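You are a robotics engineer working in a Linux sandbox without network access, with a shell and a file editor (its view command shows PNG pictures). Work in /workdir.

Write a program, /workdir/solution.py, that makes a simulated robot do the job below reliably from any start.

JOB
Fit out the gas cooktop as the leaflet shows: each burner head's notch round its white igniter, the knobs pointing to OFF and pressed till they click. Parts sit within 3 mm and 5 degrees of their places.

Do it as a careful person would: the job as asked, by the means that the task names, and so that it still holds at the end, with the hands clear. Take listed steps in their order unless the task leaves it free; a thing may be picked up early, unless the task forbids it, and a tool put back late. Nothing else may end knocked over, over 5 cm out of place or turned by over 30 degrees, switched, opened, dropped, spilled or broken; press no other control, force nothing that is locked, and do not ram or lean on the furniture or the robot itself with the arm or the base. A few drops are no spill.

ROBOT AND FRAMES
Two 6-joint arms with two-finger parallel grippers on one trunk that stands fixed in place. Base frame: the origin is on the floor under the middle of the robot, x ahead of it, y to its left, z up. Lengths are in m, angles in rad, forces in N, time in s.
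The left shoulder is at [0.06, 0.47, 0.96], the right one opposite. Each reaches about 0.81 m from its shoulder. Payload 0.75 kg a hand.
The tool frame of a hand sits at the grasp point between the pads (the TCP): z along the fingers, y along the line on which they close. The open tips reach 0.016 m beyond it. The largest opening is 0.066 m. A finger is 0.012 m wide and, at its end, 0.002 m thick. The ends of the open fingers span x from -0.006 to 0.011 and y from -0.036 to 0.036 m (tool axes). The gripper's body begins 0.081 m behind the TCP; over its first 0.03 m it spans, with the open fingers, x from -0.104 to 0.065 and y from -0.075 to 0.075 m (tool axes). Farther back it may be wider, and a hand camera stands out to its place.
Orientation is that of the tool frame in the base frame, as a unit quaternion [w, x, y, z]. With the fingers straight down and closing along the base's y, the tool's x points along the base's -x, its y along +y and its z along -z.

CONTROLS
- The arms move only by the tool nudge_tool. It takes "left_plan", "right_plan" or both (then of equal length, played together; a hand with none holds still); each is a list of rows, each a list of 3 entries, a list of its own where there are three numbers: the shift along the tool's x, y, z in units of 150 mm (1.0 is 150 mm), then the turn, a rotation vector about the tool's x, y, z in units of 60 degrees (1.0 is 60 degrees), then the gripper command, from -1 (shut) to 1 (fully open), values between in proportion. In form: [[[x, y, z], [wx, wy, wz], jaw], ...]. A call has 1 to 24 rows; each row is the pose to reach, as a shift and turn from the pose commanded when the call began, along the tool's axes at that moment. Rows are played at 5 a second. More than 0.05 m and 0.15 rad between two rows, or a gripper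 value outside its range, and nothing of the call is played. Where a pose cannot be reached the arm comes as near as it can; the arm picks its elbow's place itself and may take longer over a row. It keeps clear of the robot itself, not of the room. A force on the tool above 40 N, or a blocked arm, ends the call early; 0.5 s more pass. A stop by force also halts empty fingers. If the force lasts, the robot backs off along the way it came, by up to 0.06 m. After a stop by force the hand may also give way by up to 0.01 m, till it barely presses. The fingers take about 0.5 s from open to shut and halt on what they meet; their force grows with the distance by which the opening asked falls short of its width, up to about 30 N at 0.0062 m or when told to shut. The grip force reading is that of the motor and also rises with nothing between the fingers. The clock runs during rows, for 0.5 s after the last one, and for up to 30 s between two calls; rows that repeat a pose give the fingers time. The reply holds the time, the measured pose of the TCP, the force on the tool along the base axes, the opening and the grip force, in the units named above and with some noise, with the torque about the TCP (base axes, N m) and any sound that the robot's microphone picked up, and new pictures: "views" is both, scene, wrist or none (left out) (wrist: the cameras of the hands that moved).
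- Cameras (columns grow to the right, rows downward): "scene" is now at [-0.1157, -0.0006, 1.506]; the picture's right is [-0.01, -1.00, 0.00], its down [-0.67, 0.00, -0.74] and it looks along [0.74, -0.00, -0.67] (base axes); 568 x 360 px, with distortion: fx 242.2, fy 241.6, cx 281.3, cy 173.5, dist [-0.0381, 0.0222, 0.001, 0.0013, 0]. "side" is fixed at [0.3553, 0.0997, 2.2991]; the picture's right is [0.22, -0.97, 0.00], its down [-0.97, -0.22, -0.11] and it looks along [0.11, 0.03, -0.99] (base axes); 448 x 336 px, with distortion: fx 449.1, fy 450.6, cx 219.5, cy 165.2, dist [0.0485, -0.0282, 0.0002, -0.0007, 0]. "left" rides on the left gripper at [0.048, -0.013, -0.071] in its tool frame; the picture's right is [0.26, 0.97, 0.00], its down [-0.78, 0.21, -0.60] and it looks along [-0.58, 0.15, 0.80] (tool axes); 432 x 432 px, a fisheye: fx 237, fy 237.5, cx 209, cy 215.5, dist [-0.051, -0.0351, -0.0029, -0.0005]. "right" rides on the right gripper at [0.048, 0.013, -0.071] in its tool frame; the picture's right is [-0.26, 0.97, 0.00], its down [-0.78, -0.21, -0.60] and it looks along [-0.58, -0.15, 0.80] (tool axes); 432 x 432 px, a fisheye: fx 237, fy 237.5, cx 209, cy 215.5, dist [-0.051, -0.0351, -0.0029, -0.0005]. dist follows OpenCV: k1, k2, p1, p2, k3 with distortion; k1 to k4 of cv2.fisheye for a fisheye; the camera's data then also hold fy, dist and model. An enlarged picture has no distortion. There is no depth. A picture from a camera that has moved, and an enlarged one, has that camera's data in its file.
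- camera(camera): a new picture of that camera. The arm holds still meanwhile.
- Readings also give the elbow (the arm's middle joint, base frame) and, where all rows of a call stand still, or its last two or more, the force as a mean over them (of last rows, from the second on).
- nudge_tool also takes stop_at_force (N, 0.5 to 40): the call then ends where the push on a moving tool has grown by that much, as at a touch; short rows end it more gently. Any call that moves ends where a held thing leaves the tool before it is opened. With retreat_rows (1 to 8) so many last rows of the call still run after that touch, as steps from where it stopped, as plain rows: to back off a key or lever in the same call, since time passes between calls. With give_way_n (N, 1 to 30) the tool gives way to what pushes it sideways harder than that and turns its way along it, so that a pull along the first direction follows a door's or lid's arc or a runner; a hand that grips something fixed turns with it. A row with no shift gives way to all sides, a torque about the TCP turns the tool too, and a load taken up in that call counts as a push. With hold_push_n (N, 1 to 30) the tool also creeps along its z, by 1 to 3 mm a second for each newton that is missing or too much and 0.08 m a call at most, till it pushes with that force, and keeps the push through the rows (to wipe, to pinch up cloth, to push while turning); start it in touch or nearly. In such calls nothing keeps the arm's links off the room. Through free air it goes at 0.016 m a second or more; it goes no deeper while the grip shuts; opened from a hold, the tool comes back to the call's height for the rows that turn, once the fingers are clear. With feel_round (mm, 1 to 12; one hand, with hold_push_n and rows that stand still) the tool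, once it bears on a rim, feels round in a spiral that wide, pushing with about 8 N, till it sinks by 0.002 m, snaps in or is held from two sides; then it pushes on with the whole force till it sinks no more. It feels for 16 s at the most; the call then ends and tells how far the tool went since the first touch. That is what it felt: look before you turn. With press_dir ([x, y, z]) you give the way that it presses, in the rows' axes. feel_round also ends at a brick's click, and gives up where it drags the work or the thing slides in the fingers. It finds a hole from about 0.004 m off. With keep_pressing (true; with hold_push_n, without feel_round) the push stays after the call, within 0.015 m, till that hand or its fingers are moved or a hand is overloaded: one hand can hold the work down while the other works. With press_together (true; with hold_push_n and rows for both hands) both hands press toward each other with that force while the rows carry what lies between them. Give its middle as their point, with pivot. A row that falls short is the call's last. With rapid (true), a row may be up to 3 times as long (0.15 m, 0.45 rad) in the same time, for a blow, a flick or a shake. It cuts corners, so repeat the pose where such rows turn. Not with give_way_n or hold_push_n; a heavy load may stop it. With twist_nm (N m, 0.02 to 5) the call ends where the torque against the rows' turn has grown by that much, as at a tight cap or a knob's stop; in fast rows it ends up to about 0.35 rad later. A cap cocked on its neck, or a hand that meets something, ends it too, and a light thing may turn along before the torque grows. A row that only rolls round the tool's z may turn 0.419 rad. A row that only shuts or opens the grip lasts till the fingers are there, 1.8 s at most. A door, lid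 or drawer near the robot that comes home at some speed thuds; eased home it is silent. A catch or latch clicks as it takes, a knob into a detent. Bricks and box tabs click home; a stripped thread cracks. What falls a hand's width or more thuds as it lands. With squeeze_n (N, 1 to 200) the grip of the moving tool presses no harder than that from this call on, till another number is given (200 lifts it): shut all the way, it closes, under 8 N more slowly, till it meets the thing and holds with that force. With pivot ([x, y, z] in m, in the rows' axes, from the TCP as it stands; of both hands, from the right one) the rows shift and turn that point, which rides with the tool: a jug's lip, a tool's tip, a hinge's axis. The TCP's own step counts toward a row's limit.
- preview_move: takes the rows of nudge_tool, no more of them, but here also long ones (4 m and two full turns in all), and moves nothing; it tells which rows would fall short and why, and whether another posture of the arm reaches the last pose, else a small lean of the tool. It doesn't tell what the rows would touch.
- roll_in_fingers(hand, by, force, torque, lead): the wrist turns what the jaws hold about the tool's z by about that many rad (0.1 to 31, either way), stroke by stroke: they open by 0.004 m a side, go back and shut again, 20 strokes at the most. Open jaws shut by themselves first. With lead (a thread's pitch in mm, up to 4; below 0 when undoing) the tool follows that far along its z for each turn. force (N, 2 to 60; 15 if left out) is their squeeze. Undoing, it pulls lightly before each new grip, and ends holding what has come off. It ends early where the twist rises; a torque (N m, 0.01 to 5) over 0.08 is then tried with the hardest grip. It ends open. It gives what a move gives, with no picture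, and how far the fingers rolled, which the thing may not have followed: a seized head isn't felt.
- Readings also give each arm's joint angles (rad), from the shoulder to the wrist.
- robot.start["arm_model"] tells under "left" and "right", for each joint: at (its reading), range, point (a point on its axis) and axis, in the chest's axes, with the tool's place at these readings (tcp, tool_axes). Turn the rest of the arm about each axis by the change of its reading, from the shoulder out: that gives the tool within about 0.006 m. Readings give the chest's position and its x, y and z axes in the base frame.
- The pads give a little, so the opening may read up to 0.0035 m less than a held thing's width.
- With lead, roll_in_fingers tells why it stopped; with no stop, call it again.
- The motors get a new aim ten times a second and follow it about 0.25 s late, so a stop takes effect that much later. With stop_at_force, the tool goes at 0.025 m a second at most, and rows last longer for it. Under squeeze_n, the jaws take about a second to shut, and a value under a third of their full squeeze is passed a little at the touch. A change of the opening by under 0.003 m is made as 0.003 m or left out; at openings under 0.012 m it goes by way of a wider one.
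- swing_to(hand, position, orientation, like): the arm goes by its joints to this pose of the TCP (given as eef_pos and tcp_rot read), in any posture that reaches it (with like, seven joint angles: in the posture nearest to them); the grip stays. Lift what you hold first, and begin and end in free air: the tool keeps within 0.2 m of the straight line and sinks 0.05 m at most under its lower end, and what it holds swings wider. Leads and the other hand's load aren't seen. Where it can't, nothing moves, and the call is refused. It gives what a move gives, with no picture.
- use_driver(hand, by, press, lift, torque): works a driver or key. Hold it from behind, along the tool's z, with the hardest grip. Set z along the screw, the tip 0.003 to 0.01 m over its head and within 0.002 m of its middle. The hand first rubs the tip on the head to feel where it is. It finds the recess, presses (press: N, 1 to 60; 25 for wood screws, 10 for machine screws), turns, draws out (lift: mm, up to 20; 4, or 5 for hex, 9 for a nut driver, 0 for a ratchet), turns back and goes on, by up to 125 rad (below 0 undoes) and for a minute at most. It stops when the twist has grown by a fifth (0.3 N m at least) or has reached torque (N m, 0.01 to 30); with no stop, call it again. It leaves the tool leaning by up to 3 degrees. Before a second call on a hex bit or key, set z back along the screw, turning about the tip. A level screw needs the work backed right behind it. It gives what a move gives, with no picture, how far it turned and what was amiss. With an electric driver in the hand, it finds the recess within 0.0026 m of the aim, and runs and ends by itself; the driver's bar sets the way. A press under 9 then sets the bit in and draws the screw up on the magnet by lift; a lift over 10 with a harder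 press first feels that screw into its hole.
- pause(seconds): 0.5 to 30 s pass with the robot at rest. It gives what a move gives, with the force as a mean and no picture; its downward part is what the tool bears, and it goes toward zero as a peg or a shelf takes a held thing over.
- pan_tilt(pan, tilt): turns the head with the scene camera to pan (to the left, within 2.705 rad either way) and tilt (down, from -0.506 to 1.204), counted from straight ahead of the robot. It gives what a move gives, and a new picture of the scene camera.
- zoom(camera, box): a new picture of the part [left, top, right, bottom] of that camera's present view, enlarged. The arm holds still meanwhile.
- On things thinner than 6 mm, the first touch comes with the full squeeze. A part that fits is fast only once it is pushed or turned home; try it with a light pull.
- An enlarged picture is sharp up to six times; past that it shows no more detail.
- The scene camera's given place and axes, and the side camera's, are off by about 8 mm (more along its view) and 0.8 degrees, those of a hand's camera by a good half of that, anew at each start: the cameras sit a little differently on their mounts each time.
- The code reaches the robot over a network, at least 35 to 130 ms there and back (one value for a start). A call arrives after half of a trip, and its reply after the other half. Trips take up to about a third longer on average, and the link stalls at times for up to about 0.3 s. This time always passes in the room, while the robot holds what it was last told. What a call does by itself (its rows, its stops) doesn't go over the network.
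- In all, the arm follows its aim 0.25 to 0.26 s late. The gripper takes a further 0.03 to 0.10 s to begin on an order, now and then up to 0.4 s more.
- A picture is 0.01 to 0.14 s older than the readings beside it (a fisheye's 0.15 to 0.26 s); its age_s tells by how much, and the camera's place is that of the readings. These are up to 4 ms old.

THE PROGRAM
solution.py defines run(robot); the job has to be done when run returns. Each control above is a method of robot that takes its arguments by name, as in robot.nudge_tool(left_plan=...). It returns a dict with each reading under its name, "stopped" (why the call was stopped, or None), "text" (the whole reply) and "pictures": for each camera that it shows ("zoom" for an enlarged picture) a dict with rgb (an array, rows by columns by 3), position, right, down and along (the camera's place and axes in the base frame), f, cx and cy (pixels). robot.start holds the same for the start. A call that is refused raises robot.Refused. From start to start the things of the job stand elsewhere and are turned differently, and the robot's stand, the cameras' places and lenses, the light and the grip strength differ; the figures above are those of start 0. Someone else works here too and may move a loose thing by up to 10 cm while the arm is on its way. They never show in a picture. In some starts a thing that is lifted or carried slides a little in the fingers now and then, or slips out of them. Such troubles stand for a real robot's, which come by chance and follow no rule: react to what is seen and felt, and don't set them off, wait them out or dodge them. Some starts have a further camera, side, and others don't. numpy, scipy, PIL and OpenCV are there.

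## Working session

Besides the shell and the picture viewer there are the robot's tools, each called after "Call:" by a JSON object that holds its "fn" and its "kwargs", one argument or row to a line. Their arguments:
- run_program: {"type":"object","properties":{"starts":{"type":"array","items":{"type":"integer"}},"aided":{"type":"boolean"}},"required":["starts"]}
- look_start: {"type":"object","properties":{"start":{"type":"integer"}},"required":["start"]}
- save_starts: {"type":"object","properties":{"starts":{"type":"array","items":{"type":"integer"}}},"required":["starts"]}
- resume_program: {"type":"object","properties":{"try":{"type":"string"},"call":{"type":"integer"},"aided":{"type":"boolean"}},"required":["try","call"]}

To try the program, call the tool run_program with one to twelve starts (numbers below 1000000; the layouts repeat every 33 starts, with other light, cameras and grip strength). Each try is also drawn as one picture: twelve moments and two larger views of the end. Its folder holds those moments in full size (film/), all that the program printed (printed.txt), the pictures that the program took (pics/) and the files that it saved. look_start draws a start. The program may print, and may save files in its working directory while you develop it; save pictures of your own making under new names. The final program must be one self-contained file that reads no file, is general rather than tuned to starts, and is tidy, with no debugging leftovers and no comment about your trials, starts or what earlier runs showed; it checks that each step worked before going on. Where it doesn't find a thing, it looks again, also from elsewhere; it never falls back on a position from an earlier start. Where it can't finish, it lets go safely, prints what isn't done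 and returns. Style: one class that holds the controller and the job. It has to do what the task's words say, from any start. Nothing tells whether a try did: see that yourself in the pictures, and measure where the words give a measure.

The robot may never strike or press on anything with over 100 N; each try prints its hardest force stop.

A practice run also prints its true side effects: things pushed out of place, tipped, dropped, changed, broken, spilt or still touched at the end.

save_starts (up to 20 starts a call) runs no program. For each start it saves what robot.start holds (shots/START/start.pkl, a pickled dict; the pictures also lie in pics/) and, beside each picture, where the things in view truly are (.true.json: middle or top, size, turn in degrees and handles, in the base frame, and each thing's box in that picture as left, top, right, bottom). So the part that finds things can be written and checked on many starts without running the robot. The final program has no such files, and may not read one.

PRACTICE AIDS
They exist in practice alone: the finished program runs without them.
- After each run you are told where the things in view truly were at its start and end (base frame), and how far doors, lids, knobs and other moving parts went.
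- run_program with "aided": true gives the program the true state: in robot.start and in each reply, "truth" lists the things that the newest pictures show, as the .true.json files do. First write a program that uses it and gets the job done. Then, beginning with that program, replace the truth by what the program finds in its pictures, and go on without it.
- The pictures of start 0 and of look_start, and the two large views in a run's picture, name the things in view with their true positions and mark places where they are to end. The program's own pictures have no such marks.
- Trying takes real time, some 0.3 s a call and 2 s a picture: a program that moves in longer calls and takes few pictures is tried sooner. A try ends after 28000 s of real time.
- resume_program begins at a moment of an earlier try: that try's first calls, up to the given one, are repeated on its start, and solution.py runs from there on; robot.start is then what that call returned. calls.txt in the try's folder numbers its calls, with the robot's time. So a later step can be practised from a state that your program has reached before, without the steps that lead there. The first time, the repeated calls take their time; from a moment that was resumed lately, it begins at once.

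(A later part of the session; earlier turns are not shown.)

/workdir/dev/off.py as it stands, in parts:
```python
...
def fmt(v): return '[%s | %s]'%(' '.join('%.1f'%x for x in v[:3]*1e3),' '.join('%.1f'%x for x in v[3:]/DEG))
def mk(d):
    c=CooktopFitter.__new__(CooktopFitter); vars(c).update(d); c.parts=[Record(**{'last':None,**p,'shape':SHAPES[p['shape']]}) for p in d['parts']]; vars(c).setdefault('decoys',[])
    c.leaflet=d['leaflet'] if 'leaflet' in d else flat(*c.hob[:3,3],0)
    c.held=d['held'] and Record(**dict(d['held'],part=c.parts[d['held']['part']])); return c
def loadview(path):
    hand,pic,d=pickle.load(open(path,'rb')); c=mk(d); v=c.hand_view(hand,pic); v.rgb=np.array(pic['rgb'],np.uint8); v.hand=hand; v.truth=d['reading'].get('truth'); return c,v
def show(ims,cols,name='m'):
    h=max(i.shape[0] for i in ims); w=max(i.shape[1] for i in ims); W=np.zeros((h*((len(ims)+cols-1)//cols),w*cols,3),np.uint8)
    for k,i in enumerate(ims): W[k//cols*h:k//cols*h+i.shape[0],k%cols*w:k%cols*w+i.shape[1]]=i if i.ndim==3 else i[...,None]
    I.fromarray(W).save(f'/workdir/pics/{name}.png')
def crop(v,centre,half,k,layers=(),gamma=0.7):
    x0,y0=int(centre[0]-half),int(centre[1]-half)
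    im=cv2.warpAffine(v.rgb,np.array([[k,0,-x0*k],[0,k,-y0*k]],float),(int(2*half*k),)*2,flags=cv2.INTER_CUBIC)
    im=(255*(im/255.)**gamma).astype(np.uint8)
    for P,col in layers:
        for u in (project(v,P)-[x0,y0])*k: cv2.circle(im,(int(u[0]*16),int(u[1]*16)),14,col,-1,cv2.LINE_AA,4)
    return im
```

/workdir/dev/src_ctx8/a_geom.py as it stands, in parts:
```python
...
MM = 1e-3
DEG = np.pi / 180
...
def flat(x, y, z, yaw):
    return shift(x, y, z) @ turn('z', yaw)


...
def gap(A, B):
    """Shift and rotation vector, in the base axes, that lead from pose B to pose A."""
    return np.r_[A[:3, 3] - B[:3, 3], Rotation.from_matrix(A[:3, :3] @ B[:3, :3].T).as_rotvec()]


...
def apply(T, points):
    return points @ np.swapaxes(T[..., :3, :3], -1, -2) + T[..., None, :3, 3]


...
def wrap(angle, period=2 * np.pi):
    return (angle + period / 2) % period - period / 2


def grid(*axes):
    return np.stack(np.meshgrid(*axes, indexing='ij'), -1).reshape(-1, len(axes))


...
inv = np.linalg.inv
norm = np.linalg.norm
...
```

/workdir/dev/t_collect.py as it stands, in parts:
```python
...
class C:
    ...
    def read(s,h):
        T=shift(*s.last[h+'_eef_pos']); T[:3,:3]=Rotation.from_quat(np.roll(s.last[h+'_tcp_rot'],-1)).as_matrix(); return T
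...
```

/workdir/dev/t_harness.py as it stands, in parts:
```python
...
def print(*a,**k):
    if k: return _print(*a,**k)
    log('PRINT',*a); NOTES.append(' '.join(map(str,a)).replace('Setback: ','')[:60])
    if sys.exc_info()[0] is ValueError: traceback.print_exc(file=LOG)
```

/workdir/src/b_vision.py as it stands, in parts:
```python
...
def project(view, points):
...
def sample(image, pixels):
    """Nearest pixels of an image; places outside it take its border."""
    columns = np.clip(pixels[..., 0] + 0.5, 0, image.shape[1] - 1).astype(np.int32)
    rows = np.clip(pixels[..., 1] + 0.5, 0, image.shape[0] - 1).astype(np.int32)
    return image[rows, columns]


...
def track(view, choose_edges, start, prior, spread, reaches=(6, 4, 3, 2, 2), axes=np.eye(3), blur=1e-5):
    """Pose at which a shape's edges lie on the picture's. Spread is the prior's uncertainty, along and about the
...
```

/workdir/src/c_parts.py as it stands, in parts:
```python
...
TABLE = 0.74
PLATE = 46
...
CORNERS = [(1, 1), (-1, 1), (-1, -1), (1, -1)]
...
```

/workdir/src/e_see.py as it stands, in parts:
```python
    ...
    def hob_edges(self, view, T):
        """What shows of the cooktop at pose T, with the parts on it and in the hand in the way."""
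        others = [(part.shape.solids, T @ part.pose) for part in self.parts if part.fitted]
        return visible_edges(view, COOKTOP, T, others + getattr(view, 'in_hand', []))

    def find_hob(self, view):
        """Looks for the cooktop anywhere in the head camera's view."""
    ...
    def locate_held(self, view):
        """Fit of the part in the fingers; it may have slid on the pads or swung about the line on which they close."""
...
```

```bash
cd /workdir; cat dev/off.py dev/lg.sh; ls runs | tail -20; for s in 2 9 11; do echo == $s; grep -E "PLAN|PRINT|STOP|SURVEY|FOUND|INSPECT|INSERT|DROP|LANDED" runs/040_start$s/log.txt | cut -c1-200 | tail -32; done
```

```text
import sys,glob,json,time,pickle,os,PIL.Image as I
src=''.join(open(f).read() for f in sorted(glob.glob('/workdir/src/*.py')))
exec(src)
np.set_printoptions(precision=2, suppress=True, linewidth=200)
SHAPES={s.name:s for s,_ in STEPS}
def fmt(v): return '[%s | %s]'%(' '.join('%.1f'%x for x in v[:3]*1e3),' '.join('%.1f'%x for x in v[3:]/DEG))
def mk(d):
    c=CooktopFitter.__new__(CooktopFitter); vars(c).update(d); c.parts=[Record(**{'last':None,**p,'shape':SHAPES[p['shape']]}) for p in d['parts']]; vars(c).setdefault('decoys',[])
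    c.leaflet=d['leaflet'] if 'leaflet' in d else flat(*c.hob[:3,3],0)
    c.held=d['held'] and Record(**dict(d['held'],part=c.parts[d['held']['part']])); return c
def loadview(path):
    hand,pic,d=pickle.load(open(path,'rb')); c=mk(d); v=c.hand_view(hand,pic); v.rgb=np.array(pic['rgb'],np.uint8); v.hand=hand; v.truth=d['reading'].get('truth'); return c,v
def show(ims,cols,name='m'):
    h=max(i.shape[0] for i in ims); w=max(i.shape[1] for i in ims); W=np.zeros((h*((len(ims)+cols-1)//cols),w*cols,3),np.uint8)
    for k,i in enumerate(ims): W[k//cols*h:k//cols*h+i.shape[0],k%cols*w:k%cols*w+i.shape[1]]=i if i.ndim==3 else i[...,None]
    I.fromarray(W).save(f'/workdir/pics/{name}.png')
def crop(v,centre,half,k,layers=(),gamma=0.7):
    x0,y0=int(centre[0]-half),int(centre[1]-half)
    im=cv2.warpAffine(v.rgb,np.array([[k,0,-x0*k],[0,k,-y0*k]],float),(int(2*half*k),)*2,flags=cv2.INTER_CUBIC)
    im=(255*(im/255.)**gamma).astype(np.uint8)
    for P,col in layers:
        for u in (project(v,P)-[x0,y0])*k: cv2.circle(im,(int(u[0]*16),int(u[1]*16)),14,col,-1,cv2.LINE_AA,4)
    return im
sed 's/\(miss.*\) F \[.*/\1/' $1/log.txt | awk '/miss \[/{sub(/.*miss /,""); gsub(/  +/," "); printf "%s",$0; next}{print " " $0}'
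036_start1
036_start16
036_start3
036_start4
036_start5
036_start7
037_start12
037_start16
037_start17
037_start3
037_start4
037_start7
038_start17
039_start4
040_start10
040_start11
040_start2
040_start6
040_start8
040_start9
== 2
356 FOUND large burner head False [(np.float64(0.62), 285, 240, 740), (np.float64(0.42), 276, 219, 740)] TRUE [([0.56, 0.321, 0.804], 0)]
360 FOUND large burner head False [] TRUE [([0.56, 0.321, 0.804], 0)]
PRINT Setback: the large burner head is not to be seen
367 FOUND large burner head False [(np.float64(0.28), 225, -272, 740), (np.float64(0.26), 219, 623, 740), (np.float64(0.23), 217, -243, 740), (np.float64(0.12), 694, -321, 740)] TRUE [([0.56, 0.321, 0
367 SURVEY [-0.6 0.0 0.0 | 0.0 0.0 0.1] missing ['large burner head']
370 INSPECT small burner cap ok [-0.1 -0.4 -0.1 | 0.1 0.1 -0.0] TRUE (-1.3 -0.5 -0.0 tilt 0 yaw 0)
372 INSPECT drip ring ok [-0.6 1.1 0.6 | -0.0 -0.1 0.0] TRUE (0.2 1.1 0.0 tilt 0 yaw 0)
374 FOUND large burner head False [(np.float64(0.36), 593, 252, 790), (np.float64(0.19), 578, 235, 787)] TRUE [([0.56, 0.321, 0.804], 0)]
376 FOUND large burner head False [] TRUE [([0.56, 0.321, 0.804], 0)]
378 FOUND large burner head False [] TRUE [([0.56, 0.321, 0.804], 0)]
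380 FOUND large burner head False [(np.float64(0.17), 514, 430, 740)] TRUE [([0.56, 0.321, 0.804], 0)]
383 FOUND large burner head False [(np.float64(0.46), 629, -24, 785), (np.float64(0.41), 645, -17, 740)] TRUE [([0.56, 0.321, 0.804], 0)]
386 FOUND large burner head False [(np.float64(0.38), 243, 378, 740), (np.float64(0.34), 243, 392, 740)] TRUE [([0.56, 0.321, 0.804], 0)]
388 FOUND large burner head False [(np.float64(0.38), 242, 377, 740)] TRUE [([0.56, 0.321, 0.804], 0)]
390 FOUND large burner head False [(np.float64(0.39), 276, 220, 740)] TRUE [([0.56, 0.321, 0.804], 0)]
394 FOUND large burner head False [] TRUE [([0.56, 0.321, 0.804], 0)]
PRINT Setback: the large burner head is not to be seen
401 FOUND large burner head False [(np.float64(0.29), 228, 600, 740), (np.float64(0.28), 225, -281, 740), (np.float64(0.24), 202, -490, 740), (np.float64(0.22), 217, -239, 740)] TRUE [([0.56, 0.321, 0
401 SURVEY [-0.4 -0.2 0.0 | 0.0 0.0 0.1] missing ['large burner head']
404 INSPECT small burner cap ok [-0.1 -0.3 -0.1 | 0.1 0.1 -0.0] TRUE (-1.3 -0.5 -0.0 tilt 0 yaw 0)
406 INSPECT drip ring ok [-0.6 1.1 0.5 | -0.1 -0.0 0.0] TRUE (0.2 1.1 0.0 tilt 0 yaw 0)
408 FOUND large burner head False [(np.float64(0.41), 598, 244, 786), (np.float64(0.16), 578, 239, 787)] TRUE [([0.56, 0.321, 0.804], 0)]
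410 FOUND large burner head False [] TRUE [([0.56, 0.321, 0.804], 0)]
412 FOUND large burner head False [(np.float64(0.53), 635, 140, 786)] TRUE [([0.56, 0.321, 0.804], 0)]
414 FOUND large burner head False [(np.float64(0.17), 513, 430, 740)] TRUE [([0.56, 0.321, 0.804], 0)]
417 FOUND large burner head False [(np.float64(0.41), 629, -24, 786)] TRUE [([0.56, 0.321, 0.804], 0)]
420 FOUND large burner head False [(np.float64(0.41), 243, 384, 740)] TRUE [([0.56, 0.321, 0.804], 0)]
422 FOUND large burner head False [(np.float64(0.35), 242, 384, 740)] TRUE [([0.56, 0.321, 0.804], 0)]
424 FOUND large burner head False [(np.float64(0.5), 285, 237, 740), (np.float64(0.37), 458, 139, 789), (np.float64(0.35), 270, 220, 740)] TRUE [([0.56, 0.321, 0.804], 0)]
428 FOUND large burner head False [] TRUE [([0.56, 0.321, 0.804], 0)]
PRINT Setback: the large burner head is not to be seen
PRINT Not fitted: large burner head, large burner cap, grate, grate, bezel, bezel, knob, knob
== 9
362 FOUND large burner head False [(np.float64(0.35), 249, 232, 740), (np.float64(0.31), 261, 257, 740), (np.float64(0.3), 263, 274, 740)] TRUE [([0.567, 0.372, 0.804], 0)]
365 FOUND large burner head False [] TRUE [([0.567, 0.372, 0.804], 0)]
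PRINT Setback: the large burner head is not to be seen
372 FOUND large burner head False [(np.float64(0.37), 881, 918, 740)] TRUE [([0.567, 0.372, 0.804], 0)]
372 FOUND grate False [(np.float64(1.5), 673, -153, 740), (np.float64(0.54), 689, 383, 740), (np.float64(0.52), 666, -75, 740), (np.float64(0.4), 695, 309, 740)] TRUE [([0.567, 0.371, 0.811], 0), ([0.
372 SURVEY [-0.3 0.3 0.0 | 0.0 0.0 0.2] missing ['large burner head', 'grate']
376 INSPECT drip ring ok [1.7 0.5 0.7 | -0.0 -0.0 0.0] TRUE (1.9 -0.3 0.0 tilt 0 yaw 0)
378 FOUND large burner head False [(np.float64(0.46), 585, 297, 792), (np.float64(0.42), 616, 310, 794)] TRUE [([0.567, 0.372, 0.804], 0)]
380 FOUND large burner head False [(np.float64(0.47), 593, 450, 786), (np.float64(0.45), 603, 443, 783), (np.float64(0.43), 584, 438, 798), (np.float64(0.09), 629, 489, 740)] TRUE [([0.567, 0.372, 0.8
382 FOUND large burner head False [(np.float64(0.61), 538, 138, 822), (np.float64(0.52), 602, 173, 804), (np.float64(0.39), 613, 185, 789), (np.float64(0.3), 626, 164, 790)] TRUE [([0.567, 0.372, 0.80
384 FOUND large burner head False [(np.float64(0.15), 512, 489, 740)] TRUE [([0.567, 0.372, 0.804], 0)]
388 FOUND large burner head False [(np.float64(0.4), 715, -143, 789)] TRUE [([0.567, 0.372, 0.804], 0)]
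392 FOUND large burner head False [(np.float64(0.48), 426, 444, 786)] TRUE [([0.567, 0.372, 0.804], 0)]
394 FOUND large burner head False [(np.float64(0.25), 442, 423, 786)] TRUE [([0.567, 0.372, 0.804], 0)]
396 FOUND large burner head False [(np.float64(0.4), 243, 229, 740), (np.float64(0.38), 261, 268, 740), (np.float64(0.2), 252, 245, 740)] TRUE [([0.567, 0.372, 0.804], 0)]
399 FOUND large burner head False [] TRUE [([0.567, 0.372, 0.804], 0)]
PRINT Setback: the large burner head is not to be seen
406 FOUND large burner head False [(np.float64(0.29), 881, 918, 740)] TRUE [([0.567, 0.372, 0.804], 0)]
406 FOUND grate False [(np.float64(1.5), 673, -153, 740), (np.float64(0.53), 689, 383, 740), (np.float64(0.51), 665, -75, 740), (np.float64(0.4), 695, 309, 740)] TRUE [([0.567, 0.371, 0.811], 0), ([0.
406 SURVEY [-0.6 0.3 0.0 | 0.0 0.0 0.0] missing ['large burner head', 'grate']
PRINT Setback: the cooktop is not where it was
417 FOUND large burner head False [(np.float64(0.3), 882, 918, 740)] TRUE [([0.567, 0.372, 0.804], 0)]
417 FOUND grate False [(np.float64(1.5), 673, -153, 740), (np.float64(0.55), 689, 383, 740), (np.float64(0.51), 666, -75, 740), (np.float64(0.4), 695, 309, 740)] TRUE [([0.567, 0.371, 0.811], 0), ([0.
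417 SURVEY [0.1 0.0 0.0 | 0.0 0.0 0.0] missing ['large burner head', 'grate']
PLAN 0 drip ring left lean 27 cost 1.6 seat [567.1 369.5 786. ] [567.2 369.5 786. ]
PRINT Setback: the cooktop is not where it was
428 FOUND large burner head False [(np.float64(0.29), 881, 918, 740)] TRUE [([0.567, 0.372, 0.804], 0)]
428 FOUND grate False [(np.float64(1.5), 673, -153, 740), (np.float64(0.53), 689, 383, 740), (np.float64(0.51), 666, -74, 740), (np.float64(0.4), 596, -157, 740)] TRUE [([0.567, 0.371, 0.811], 0), ([0
428 SURVEY [0.0 0.0 0.0 | 0.0 0.0 -0.0] missing ['large burner head', 'grate']
PLAN 0 drip ring left lean 27 cost 1.6 seat [567.1 369.5 786. ] [567.2 369.5 786. ]
PRINT Setback: the cooktop is not where it was
PRINT Not fitted: drip ring, large burner head, large burner cap, grate, grate, bezel, bezel, knob, knob
== 11
PLAN 2 large burner head left lean 9 cost 1.9 seat [583.2 207.9 792.5] [600.5 251.1 792.8]
175 DROP large burner head 4 9 [622.9 209.6 809.8]
PRINT Setback: dev drop 4
183 FOUND large burner head False [(np.float64(0.96), 374, 361, 741), (np.float64(0.31), 204, 898, 741), (np.float64(0.22), 260, 427, 741), (np.float64(0.21), 261, 554, 741)] TRUE [([0.623, 0.212, 0.8
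183 SURVEY [0.3 -0.1 0.0 | 0.0 0.0 0.1] missing ['large burner head']
183 LANDED [([0.623, 0.212, 0.803], 3)]
186 INSPECT drip ring ok [1.7 -0.2 -0.4 | -0.0 -0.0 0.0] TRUE (1.7 -1.4 0.0 tilt 0 yaw 0)
188 INSPECT drip ring ok [0.6 0.5 0.4 | -0.0 -0.0 -0.0] TRUE (1.2 -0.8 0.0 tilt 0 yaw 0)
190 FOUND large burner head (array([623.2, 209.3, 791.7]), 3) [(np.float64(1.28), 623, 209, 792), (np.float64(0.45), 621, 224, 798)] TRUE [([0.623, 0.212, 0.803], 3)]
PLAN 2 large burner head left lean 17 cost 2.3 seat [623.2 209.3 791.7] [600.6 251.2 792.8]
201 DROP large burner head 3 7 [615.8 221.5 819.1]
PRINT Setback: dev drop 5
209 FOUND large burner head (array([677.7, 224.7, 740.9]), 0) [(np.float64(1.11), 678, 225, 741), (np.float64(0.95), 374, 361, 741), (np.float64(0.78), 660, 219, 741), (np.float64(0.61), 669, 240, 741
209 SURVEY [-99.7 -6.9 0.0 | 0.0 0.0 179.9] missing []
209 LANDED [([0.622, 0.213, 0.803], 3)]
PRINT Setback: the cooktop is not where it was
218 SURVEY [-0.1 0.0 0.0 | 0.0 0.0 -0.0] missing []
PRINT Setback: the drip ring does not show in its place
228 FOUND drip ring (array([669.6,  16.4, 740.8]), 0) [(np.float64(0.97), 670, 16, 741), (np.float64(0.73), 651, 270, 741), (np.float64(0.5), 692, 15, 741), (np.float64(0.47), 697, 254, 741)] TRUE [([
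228 SURVEY [-0.5 0.7 0.0 | 0.0 0.0 -0.2] missing []
PLAN 1 drip ring left lean 27 cost 1.4 seat [445.3 240.6 786.8] [445.4 240.6 786.8]
PRINT Setback: the cooktop is not where it was
237 SURVEY [-0.1 -0.0 0.0 | 0.0 0.0 0.0] missing []
PLAN 1 drip ring left lean 27 cost 1.4 seat [445.3 240.6 786.8] [445.3 240.6 786.8]
PRINT Setback: the cooktop is not where it was
246 SURVEY [-0.1 -0.0 0.0 | 0.0 0.0 0.0] missing []
PLAN 1 drip ring left lean 27 cost 1.4 seat [445.3 240.6 786.8] [445.2 240.5 786.8]
PRINT Setback: the cooktop is not where it was
255 SURVEY [0.1 0.0 0.0 | 0.0 0.0 -0.0] missing []
PLAN 1 drip ring left lean 27 cost 1.4 seat [445.3 240.6 786.8] [445.3 240.6 786.8]
PRINT Setback: the cooktop is not where it was
PRINT Not fitted: drip ring, drip ring, large burner head, small burner head, large burner cap, small burner cap, grate, grate, bezel, bezel, knob, knob
```

```bash
cd /workdir; for s in 2 9; do echo == $s; grep -nE "PLAN|PRINT|STOP|SURVEY|INSPECT|INSERT|DROP|LANDED| hob | part " runs/040_start$s/log.txt | cut -c1-170 | awk '/not to be seen/{c++} c<1' | tail -28; done; for s in 8 10; do echo == $s; grep -nE -B6 -A3 "not where it was" runs/040_start$s/log.txt | cut -c1-170; done
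```

```text
== 2
207:247  part small burner cap [-1.9 -0.2 -0.3 | -0.1 -0.0 0.0] sup 0.66 60
212:252  part small burner cap [-0.1 0.8 -0.1 | -0.1 0.1 0.0] sup 0.57 51
220:261  hob [-1.1 -0.1 0.3 | 0.0 -0.1 0.1] sup 0.98 85
223:263  hob [-0.3 -0.1 0.0 | 0.0 -0.0 0.0] sup 0.95 99
231:270 INSERT small burner cap True [0.3 -0.8 1.4 | 0.1 -0.1 0.0] TRUE (-1.3 -0.5 2.0 tilt 1 yaw 0)
233:275  hob [0.0 -0.2 0.2 | 0.0 -0.0 0.1] sup 0.97 123
234:275  part small burner cap [0.1 -0.4 0.0 | 0.1 0.2 -0.0] sup 0.78 69
235:275 INSPECT small burner cap ok [-0.1 -0.4 0.0 | 0.2 0.1 -0.0] TRUE (-1.3 -0.5 -0.0 tilt 0 yaw 0)
237:PLAN 6 grate left lean 40 cost 4.0 seat [678.5 659.5 739.8] [557.9 319.5 785.9]
238:278  part grate [-2.9 -0.1 -0.4 | 0.0 0.0 -0.1] sup 0.06 8
239:PRINT Setback: the grate is not where it was
241:285 SURVEY [0.8 0.5 0.0 | 0.0 0.0 -0.2] missing []
243:288  hob [-0.2 -0.5 0.0 | 0.0 -0.0 0.0] sup 0.97 156
244:288  part small burner cap [0.1 -0.4 -0.1 | 0.1 0.2 -0.0] sup 0.85 77
245:288 INSPECT small burner cap ok [-0.1 -0.3 -0.1 | 0.1 0.1 -0.0] TRUE (-1.3 -0.5 -0.0 tilt 0 yaw 0)
246:290  hob [0.7 0.4 -0.7 | 0.0 -0.0 -0.0] sup 0.98 136
247:290  part large burner cap [0.1 -0.3 2.7 | -1.0 4.9 -0.0] sup 0.70 60
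248:290 INSPECT large burner cap BAD [-0.0 -0.3 2.7 | 0.4 5.0 -0.0] TRUE (0.7 -0.6 -0.0 tilt 0 yaw 0)
249:292  hob [-0.2 -0.0 -0.6 | 0.0 -0.0 0.0] sup 0.98 131
250:292  part large burner head [-1.0 0.4 -0.3 | -0.0 -0.0 3.4] sup 0.00 25
251:PRINT Setback: the large burner head does not show in its place
253:299 SURVEY [-0.3 0.1 0.0 | 0.0 0.0 0.0] missing ['large burner head']
255:302  hob [-0.1 -0.1 0.1 | 0.0 -0.0 0.0] sup 0.97 160
256:302  part small burner cap [-0.0 -0.4 -0.1 | 0.0 0.2 -0.0] sup 0.82 74
257:302 INSPECT small burner cap ok [-0.2 -0.4 -0.1 | 0.1 0.1 -0.0] TRUE (-1.3 -0.5 -0.0 tilt 0 yaw 0)
258:304  hob [0.4 0.1 -0.5 | 0.0 -0.0 -0.1] sup 0.99 132
259:304  part drip ring [0.3 1.2 0.6 | -0.0 0.0 0.0] sup 0.88 148
260:304 INSPECT drip ring ok [-0.6 1.1 0.6 | -0.0 -0.0 0.0] TRUE (0.2 1.1 0.0 tilt 0 yaw 0)
== 9
225:268  part large burner cap [-0.3 -0.5 0.0 | -0.0 -0.1 0.0] sup 0.79 64
226:268 INSPECT large burner cap ok [-0.4 -0.4 0.0 | -0.0 -0.0 0.0] TRUE (-0.2 -0.9 -0.0 tilt 0 yaw 0)
228:PLAN 5 small burner cap left lean 17 cost 4.1 seat [458.3 -31.2 739.7] [554.9 133.9 810. ]
229:270  part small burner cap [0.3 -0.4 -0.2 | 0.0 0.1 -0.0] sup 0.70 62
233:274  part small burner cap [-0.1 -0.3 -0.1 | -0.1 0.2 0.0] sup 0.71 63
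237:281 DROP small burner cap 4 13 [486.    1.6 797.7]
238:PRINT Setback: dev drop 3
241:289 SURVEY [-0.5 0.4 0.0 | 0.0 0.0 0.0] missing []
242:289 LANDED [([0.503, 0.009, 0.747], 180)]
245:293  hob [0.7 -0.4 0.1 | -0.0 0.1 0.1] sup 0.99 108
246:293  part large burner cap [-0.3 -0.5 0.0 | -0.0 -0.1 0.0] sup 0.81 67
247:293 INSPECT large burner cap ok [-0.4 -0.5 0.0 | -0.0 -0.1 0.0] TRUE (-0.2 -0.9 -0.0 tilt 0 yaw 0)
249:PLAN 6 grate left lean 30 cost 3.6 seat [628.6 644.7 739.9] [567.7 369.1 786. ]
250:295  part grate [0.9 0.7 1.0 | 0.0 -0.0 0.0] sup 0.92 142
252:297  part grate [-0.3 -0.0 -0.5 | 0.1 0.1 -0.0] sup 0.95 95
259:308 DROP grate 16 17 [566.4 369.2 872.2]
260:PRINT Setback: dev drop 4
263:316 SURVEY [-0.6 0.5 0.0 | 0.0 0.0 -0.0] missing ['grate']
264:316 LANDED [([0.567, 0.371, 0.811], 0), ([0.674, -0.15, 0.765], 0)]
266:PRINT Setback: the cooktop is not where it was
268:327 SURVEY [-0.0 -0.0 0.0 | 0.0 0.0 -0.0] missing ['grate']
270:331  hob [0.2 -0.2 0.2 | 0.1 0.1 -0.1] sup 0.58 49
271:331  part large burner head [0.0 0.0 0.0 | 0.0 -0.0 6.0] sup 0.00 0
272:PRINT Setback: the large burner head does not show in its place
275:338 SURVEY [-0.2 0.2 0.0 | 0.0 0.0 0.1] missing ['large burner head', 'grate']
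277:342  hob [0.3 -0.3 0.2 | 0.1 0.1 -0.1] sup 0.56 54
278:342  part drip ring [1.7 -0.0 0.9 | -0.1 -0.0 0.0] sup 0.68 115
279:342 INSPECT drip ring ok [1.6 0.5 0.9 | -0.0 -0.1 0.0] TRUE (1.9 -0.3 0.0 tilt 0 yaw 0)
== 8
1-7 SURVEY False missing []
2-=== MARK 7 over t 5.0 cpu 22
3-=== MARK 33  t 77.8 cpu 27
4-PLAN 0 drip ring left lean 27 cost 1.6 seat [368.  667.6 739.8] [581.2 316.1 785.4]
5-35  part drip ring [0.5 3.5 -0.2 | 0.0 0.0 -0.0] sup 0.00 6
6:PRINT Setback: the drip ring is not where it was
7-42 FOUND drip ring (array([406.8, 739.2, 739.7]), 0) [(np.float64(1.19), 357, -228, 740), (np.float64(0.96), 407, 739, 740), (np.float64(0.64), 391, 723, 739), (np.floa
8-42 SURVEY [0.0 0.0 0.0 | 0.0 0.0 0.0] missing []
9-=== MARK 42 over t 88.1 cpu 29
--
285-337    miss [ 1.3  1.1 -1.6] F [1.6, -0.9, 5.0]
286-338  part grate [0.8 0.5 -1.7 | 0.1 -0.0 0.1] sup 0.74 89
287-339    miss [ 0.4 -0.1 -0.6] F [2.3, -0.5, 3.9]
288-348  held [-1.8 0.1 -0.8 | -0.2 -0.3 0.2] sup 0.64 55 tilt 2.0 op 0.0068
289-348 LIFTED grip vs plan [-2.3 0.1 -1.7 | -0.2 -0.2 0.3]
290-351  held [0.9 -0.3 -0.1 | 0.3 0.6 -0.3] sup 0.68 61 tilt 0.7 op 0.0068
291:PRINT Setback: the cooktop is not where it was
292-352 STILL True 0.0068
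293-353  held [0.1 -0.1 0.0 | -0.1 0.2 -0.1] sup 0.69 61 tilt 0.8 op 0.0068
294-357 DROP grate 9 26 [613.6 254.8 883.6]
== 10
161-206  hob [0.7 -0.1 -0.1 | 0.0 -0.1 -0.0] sup 0.96 112
162-206  part small burner head [-0.7 0.2 -0.1 | 0.0 0.0 0.2] sup 0.90 187
163-206 INSPECT small burner head ok [0.7 -0.2 -0.1 | -0.0 -0.0 0.2] TRUE (1.1 -0.5 0.0 tilt 0 yaw 0)
164-=== MARK 206  t 341.0 cpu 48
165-PLAN 4 large burner cap left lean 9 cost 1.8 seat [369.3 319.4 739.7] [590.7 280.3 810.1]
166-208  part large burner cap [-0.3 -3.1 -0.1 | 0.0 0.0 -0.0] sup 0.00 3
167:PRINT Setback: the large burner cap is not where it was
168-215 FOUND large burner cap (array([338.6, 353.6, 739.7]), 0) [(np.float64(1.3), 339, 354, 740), (np.float64(0.6), 317, 47, 740), (np.float64(0.55), 728, 577, 740), (n
169-215 SURVEY [0.4 0.4 0.0 | 0.0 0.0 -0.0] missing []
170-=== MARK 215 over t 351.6 cpu 50
--
351-430  part grate [-0.2 0.1 -0.6 | 0.2 -0.0 0.1] sup 0.79 100
352-431    miss [ 1.1  1.1 -0.7] F [-0.5, 1.2, 3.9]
353-432    miss [-0.1 -0.8  0.3] F [2.1, -0.9, 4.0]
354-441  held [0.2 0.4 -1.2 | -0.3 -0.2 0.1] sup 0.62 67 tilt 0.4 op 0.0068
355-441 LIFTED grip vs plan [-0.6 0.4 -1.7 | -0.4 -0.3 0.3]
356-444  held [0.7 -0.3 0.1 | 0.5 0.3 -0.3] sup 0.64 70 tilt 0.5 op 0.0068
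357:PRINT Setback: the cooktop is not where it was
358-445 STILL True 0.0068
359-446  held [0.1 -0.0 0.0 | 0.0 0.1 -0.1] sup 0.63 68 tilt 0.6 op 0.0068
360-450    miss [-2.9 -1.3  0.9] F [-6.2, -2.1, -0.5]
```

```bash
cd /workdir; cat > /tmp/v1.py <<'EOF'
exec(open('/workdir/dev/off.py').read())
ims=[]
for p in ['runs/040_start8/view_351.pkl','runs/040_start10/view_444.pkl','runs/040_start9/view_320.pkl','runs/040_start2/view_290.pkl']:
    if not os.path.exists(p):
        print('no',p, sorted(glob.glob(p.rsplit('/',1)[0]+'/view_3[12]*'))); continue
    c,v=loadview(p)
    if c.held: c.locate_held(v)
    E=c.hob_edges(v,c.hob)
    fit=track(v,lambda T:c.hob_edges(v,T),c.hob,c.hob,[0.004, 0.004, 0.002, 0.004, 0.004, 0.015])
    print(p,len(E),fit.support,fit.count,fmt(gap(fit.pose,c.hob)))
    ims.append(crop(v,(216,216),216,1.6,[(apply(c.hob,E[:,:3]),(0,255,0))]))
show(ims,2)
EOF
timeout 100 python3 /tmp/v1.py
```

```text
runs/040_start8/view_351.pkl 3 0.0 0 [0.0 0.0 0.0 | 0.0 0.0 0.0]
runs/040_start10/view_444.pkl 5 0.0 0 [0.0 0.0 0.0 | 0.0 0.0 0.0]
runs/040_start9/view_320.pkl 98 0.5301999505828467 52.48979510770182 [0.5 -0.4 0.4 | 0.1 -0.0 -0.0]
runs/040_start2/view_290.pkl 138 0.9779291204551814 136.9100768637254 [0.7 0.4 -0.7 | 0.0 -0.0 -0.0]
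```

View /workdir/pics/m.png

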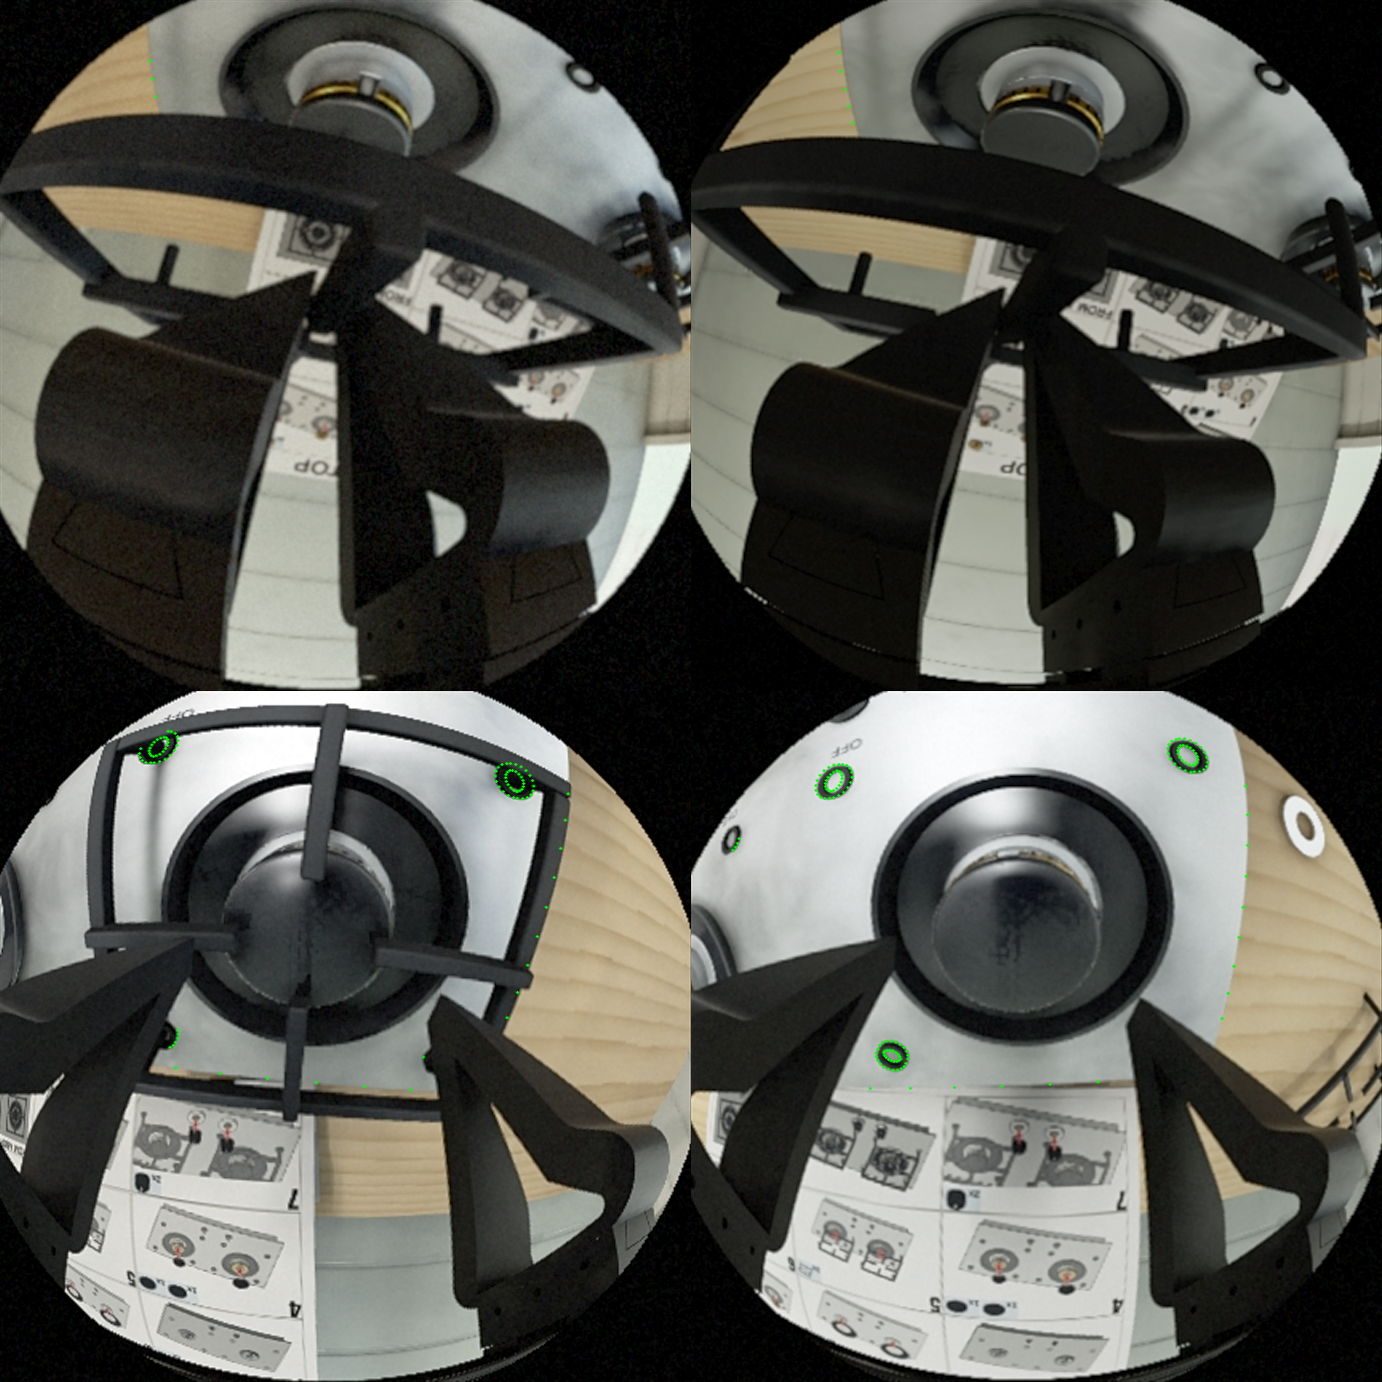

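```bash
cd /workdir; cat runs/03[6-9]_start*/log.txt runs/040_start*/log.txt | grep INSPECT | awk '{print $3,$4,$5,$6}' | sed -E 's/ (ok|BAD).*/ \1/' | sort | uniq -c; grep -H "INSPECT.*BAD" runs/03[7-9]_start*/log.txt runs/040_start*/log.txt | cut -c1-170; cat dev/s1.py; ls runs/040_start11/scene*
```

```text
      3 bezel BAD
     18 bezel ok
      1 drip ring BAD
     57 drip ring ok
     32 grate ok
     22 knob ok
      1 large burner cap BAD
     19 large burner cap ok
      4 large burner head BAD
     21 large burner head ok
      3 small burner cap BAD
     22 small burner cap ok
      3 small burner head BAD
     20 small burner head ok
runs/038_start17/log.txt:275 INSPECT small burner cap BAD [-6.9 -4.4 -1.4 | 0.1 -0.1 0.0] TRUE (-50.1 19.4 -12.0 tilt 154 yaw 0)
runs/038_start17/log.txt:279 INSPECT small burner head BAD [3.1 -1.6 2.7 | -0.4 1.2 -8.9] TRUE (-0.3 0.9 0.0 tilt 0 yaw 1)
runs/038_start17/log.txt:285 INSPECT small burner cap BAD [-4.8 -3.7 -1.4 | 0.1 -0.2 0.0] TRUE (-49.2 18.3 -12.0 tilt 154 yaw 0)
runs/040_start2/log.txt:151 INSPECT large burner head BAD [0.7 -0.4 0.1 | 0.0 0.0 6.3] TRUE (0.1 0.1 0.0 tilt 0 yaw 6)
runs/040_start2/log.txt:153 INSPECT large burner head BAD [1.0 -0.2 0.4 | 0.0 -0.0 6.7] TRUE (0.1 0.1 0.0 tilt 0 yaw 6)
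runs/040_start2/log.txt:290 INSPECT large burner cap BAD [-0.0 -0.3 2.7 | 0.4 5.0 -0.0] TRUE (0.7 -0.6 -0.0 tilt 0 yaw 0)
runs/040_start6/log.txt:401 INSPECT bezel BAD [2.1 -0.1 3.4 | 0.4 9.4 0.5] TRUE (1.5 -1.3 4.0 tilt 10 yaw 0)
runs/040_start6/log.txt:403 INSPECT bezel BAD [2.1 -0.1 3.5 | 0.6 9.0 -0.5] TRUE (1.5 -1.3 4.0 tilt 10 yaw 0)
runs/040_start8/log.txt:157 INSPECT large burner head BAD [1.0 -0.5 0.5 | 0.0 -0.0 -5.0] TRUE (-0.1 0.5 0.0 tilt 0 yaw -5)
runs/040_start8/log.txt:159 INSPECT large burner head BAD [1.2 -0.4 0.6 | 0.0 -0.0 -4.8] TRUE (-0.1 0.5 0.0 tilt 0 yaw -5)
runs/040_start9/log.txt:224 INSPECT small burner head BAD [-0.3 0.1 -0.2 | -0.0 -0.0 -6.0] TRUE (0.3 -0.7 0.0 tilt 0 yaw -6)
runs/040_start9/log.txt:226 INSPECT small burner head BAD [-0.2 -0.1 0.0 | -0.0 -0.0 -5.7] TRUE (0.3 -0.7 0.0 tilt 0 yaw -6)
exec(open('/workdir/dev/off.py').read())
for f in sys.argv[1:]:
    v,d=pickle.load(open(f,'rb')); c=mk(d); c.scene_view=lambda:v; g=v.log.mean(2); v.brass=v.blue<-0.12; v.grey=(v.blue>0.14)|(np.median(sample(g,project(v,grid(np.linspace(0.36, 0.8, 40), np.linspace(-0.35, 0.7, 80), [TABLE]))))-g>0.5); t0=time.time(); truth=d['reading'].get('truth') or []
    for p in c.parts:
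        if os.environ.get('LOSE') and not p.fitted and p.pose is not None: p.last,p.pose=(p.pose if os.environ['LOSE']=='1' else None),None
    old=c.assign; sc={}
    def assign(fits,parts):
        old(fits,parts)
        for p in parts:
            F=[f for f in fits if f.shape is p.shape]; ts=[np.array(t['centre']) for t in truth if p.shape.name in t['name'] and not (p.shape.name=='knob' and 'bezel' in t['name'])]
            real=lambda f:min([norm(t[:2]-f.pose[:2,3]) for t in ts]+[1])<0.02
            sc[id(p)]='%.2f/%.2f'%(max([f.score for f in F if p.pose is f.pose]+[0]),max([f.score for f in F if not real(f)]+[0]))
    c.assign=assign; c.survey(); out=[]
    for p in c.parts:
        if p.fitted: continue
        ts=[np.array(t['centre']) for t in truth if p.shape.name in t['name']]
        out.append(p.shape.name.split()[-1][:4]+(' NONE' if p.pose is None else ' %.0f'%(1e3*min([norm(t[:2]-p.pose[:2,3]) for t in ts]+[1])))+' '+sc.get(id(p),''))
    print(f[5:],'%.0fs'%(time.time()-t0),' | '.join(out),flush=True)
runs/040_start11/scene_104.pkl
runs/040_start11/scene_157.pkl
runs/040_start11/scene_183.pkl
runs/040_start11/scene_209.pkl
runs/040_start11/scene_218.pkl
runs/040_start11/scene_228.pkl
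runs/040_start11/scene_237.pkl
runs/040_start11/scene_246.pkl
runs/040_start11/scene_255.pkl
runs/040_start11/scene_264.pkl
runs/040_start11/scene_7.pkl
runs/040_start11/scene_76.pkl
```

```bash
cd /workdir; cat > /tmp/v2.py <<'EOF'
exec(open('/workdir/dev/off.py').read())
v,d=pickle.load(open('runs/040_start11/scene_209.pkl','rb')); c=mk(d)
known=inv(c.scene_fix)@c.hob
f=track(v, lambda T: c.hob_edges(v, T), known, known, [0.02] * 3 + [0.03] * 3,(4, 4, 3, 2, 2, 2)); print(f.support,f.count,fmt(gap(f.pose,known)))
T=c.find_hob(v); f2=track(v, lambda T: c.hob_edges(v, T), T, T, [0.02] * 3 + [0.03] * 3,(2,2)); print(f2.support,f2.count,fmt(gap(T,known)))
v.rgb=v.image.astype(np.uint8)
u=project(v,known[:3,3])
show([crop(v,u,260,1.8,[(apply(known,c.hob_edges(v,known)[:,:3]),(0,255,0)),(apply(T,c.hob_edges(v,T)[:,:3]),(255,0,0))])],1)
EOF
timeout 100 python3 /tmp/v2.py
```

```text
0.9916622781189508 404.59820947253195 [0.2 -0.3 -0.0 | -0.0 0.0 0.1]
0.4362698882967505 182.79708319633846 [-99.7 -6.5 0.0 | -1.0 1.2 179.8]
```

View /workdir/pics/m.png

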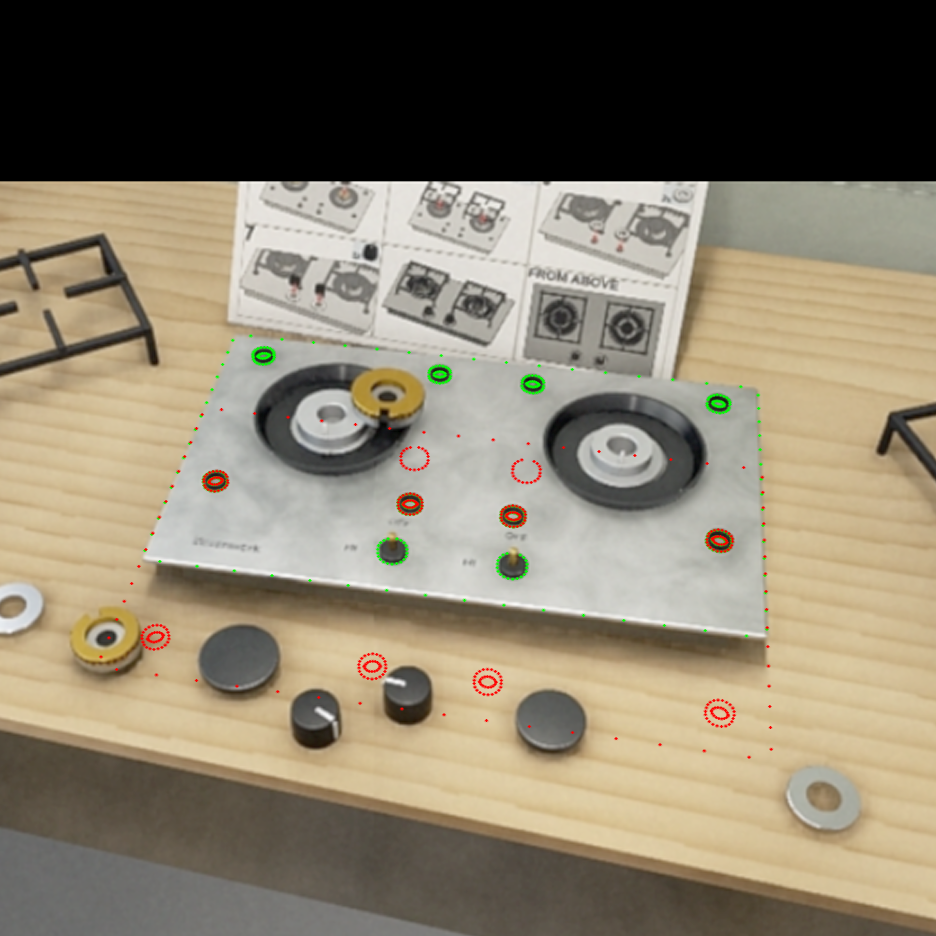

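```bash
cd /workdir; ls runs/*/scene_*.pkl | wc -l; ls shots | wc -l; cat > /tmp/v3.py <<'EOF'
exec(open('/workdir/dev/off.py').read())
level = TABLE + PLATE * MM
places = grid(np.arange(0.38, 0.8, 0.008), np.arange(-0.15, 0.45, 0.008), np.arange(0, 180, 3) * DEG)
rim = np.array([(x * a, y * b, 0) for x, y in ((120, 215), (120, 100), (120, 0), (0, 215)) for a, b in CORNERS])
inner, outer = rim * MM, (rim + 45 * np.sign(rim) * (np.abs(rim) > 110)) * MM
fs=sorted(glob.glob('runs/0[34]*/scene_7.pkl'))+['runs/040_start11/scene_209.pkl']
for f in fs:
    v,d=pickle.load(open(f,'rb')); c=mk(d)
    tr=[t for t in d['reading'].get('truth') or [] if t['name']=='gas cooktop']
    if not tr: continue
    steel = np.clip(v.blue / 0.25, 0, 1)
    scores = np.concatenate([sample(steel, project(v, apply(T, inner))).mean(1) - sample(steel, project(v, apply(T, outer))).mean(1) for T in (flat(c[:, 0], c[:, 1], level, c[:, 2]) for c in np.array_split(places, 40))])
    p=places[np.argmax(scores)]; t=np.r_[tr[0]['centre'][:2],(tr[0]['yaw']+90)*DEG]
    near=norm(places[:,:2]-t[:2],axis=1)<0.04
    print(f,'err',((p-t)[:2]*1e3).round(),round(wrap(p[2]-t[2],np.pi)/DEG),'score %.2f near %.2f far %.2f'%(scores.max(),scores[near].max(),scores[~near].max()))
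EOF
timeout 300 python3 /tmp/v3.py
```

```text
180
20
runs/036_start1/scene_7.pkl err [-12. -18.] 2 score 0.70 near 0.70 far 0.62
runs/036_start16/scene_7.pkl err [ 4. -6.] 0 score 0.77 near 0.77 far 0.66
runs/036_start3/scene_7.pkl err [0. 2.] -1 score 0.88 near 0.88 far 0.68
runs/036_start4/scene_7.pkl err [ 5. -6.] 2 score 0.75 near 0.75 far 0.66
runs/036_start5/scene_7.pkl err [ 7. 19.] 0 score 0.75 near 0.75 far 0.73
runs/036_start7/scene_7.pkl err [ 7. -8.] 0 score 0.74 near 0.74 far 0.53
runs/037_start12/scene_7.pkl err [-20.  -7.] 1 score 0.73 near 0.73 far 0.58
runs/037_start16/scene_7.pkl err [ 4. -6.] 0 score 0.78 near 0.78 far 0.66
runs/037_start17/scene_7.pkl err [-3. -5.] 0 score 0.74 near 0.74 far 0.55
runs/037_start3/scene_7.pkl err [0. 2.] -1 score 0.89 near 0.89 far 0.68
runs/037_start4/scene_7.pkl err [ 5. -6.] 2 score 0.75 near 0.75 far 0.64
runs/037_start7/scene_7.pkl err [ 7. -8.] 0 score 0.74 near 0.74 far 0.53
runs/040_start10/scene_7.pkl err [ 4. -3.] 4 score 0.75 near 0.75 far 0.56
runs/040_start11/scene_7.pkl err [8. 4.] 2 score 0.75 near 0.75 far 0.68
runs/040_start2/scene_7.pkl err [-12. -17.] 1 score 0.73 near 0.73 far 0.56
runs/040_start6/scene_7.pkl err [-13. -15.] 2 score 0.74 near 0.74 far 0.59
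runs/040_start8/scene_7.pkl err [-13.  10.] -2 score 0.75 near 0.75 far 0.56
runs/040_start9/scene_7.pkl err [-9. -6.] 0 score 0.75 near 0.75 far 0.62
runs/040_start11/scene_209.pkl err [-88.   4.] -4 score 0.75 near 0.75 far 0.75
```

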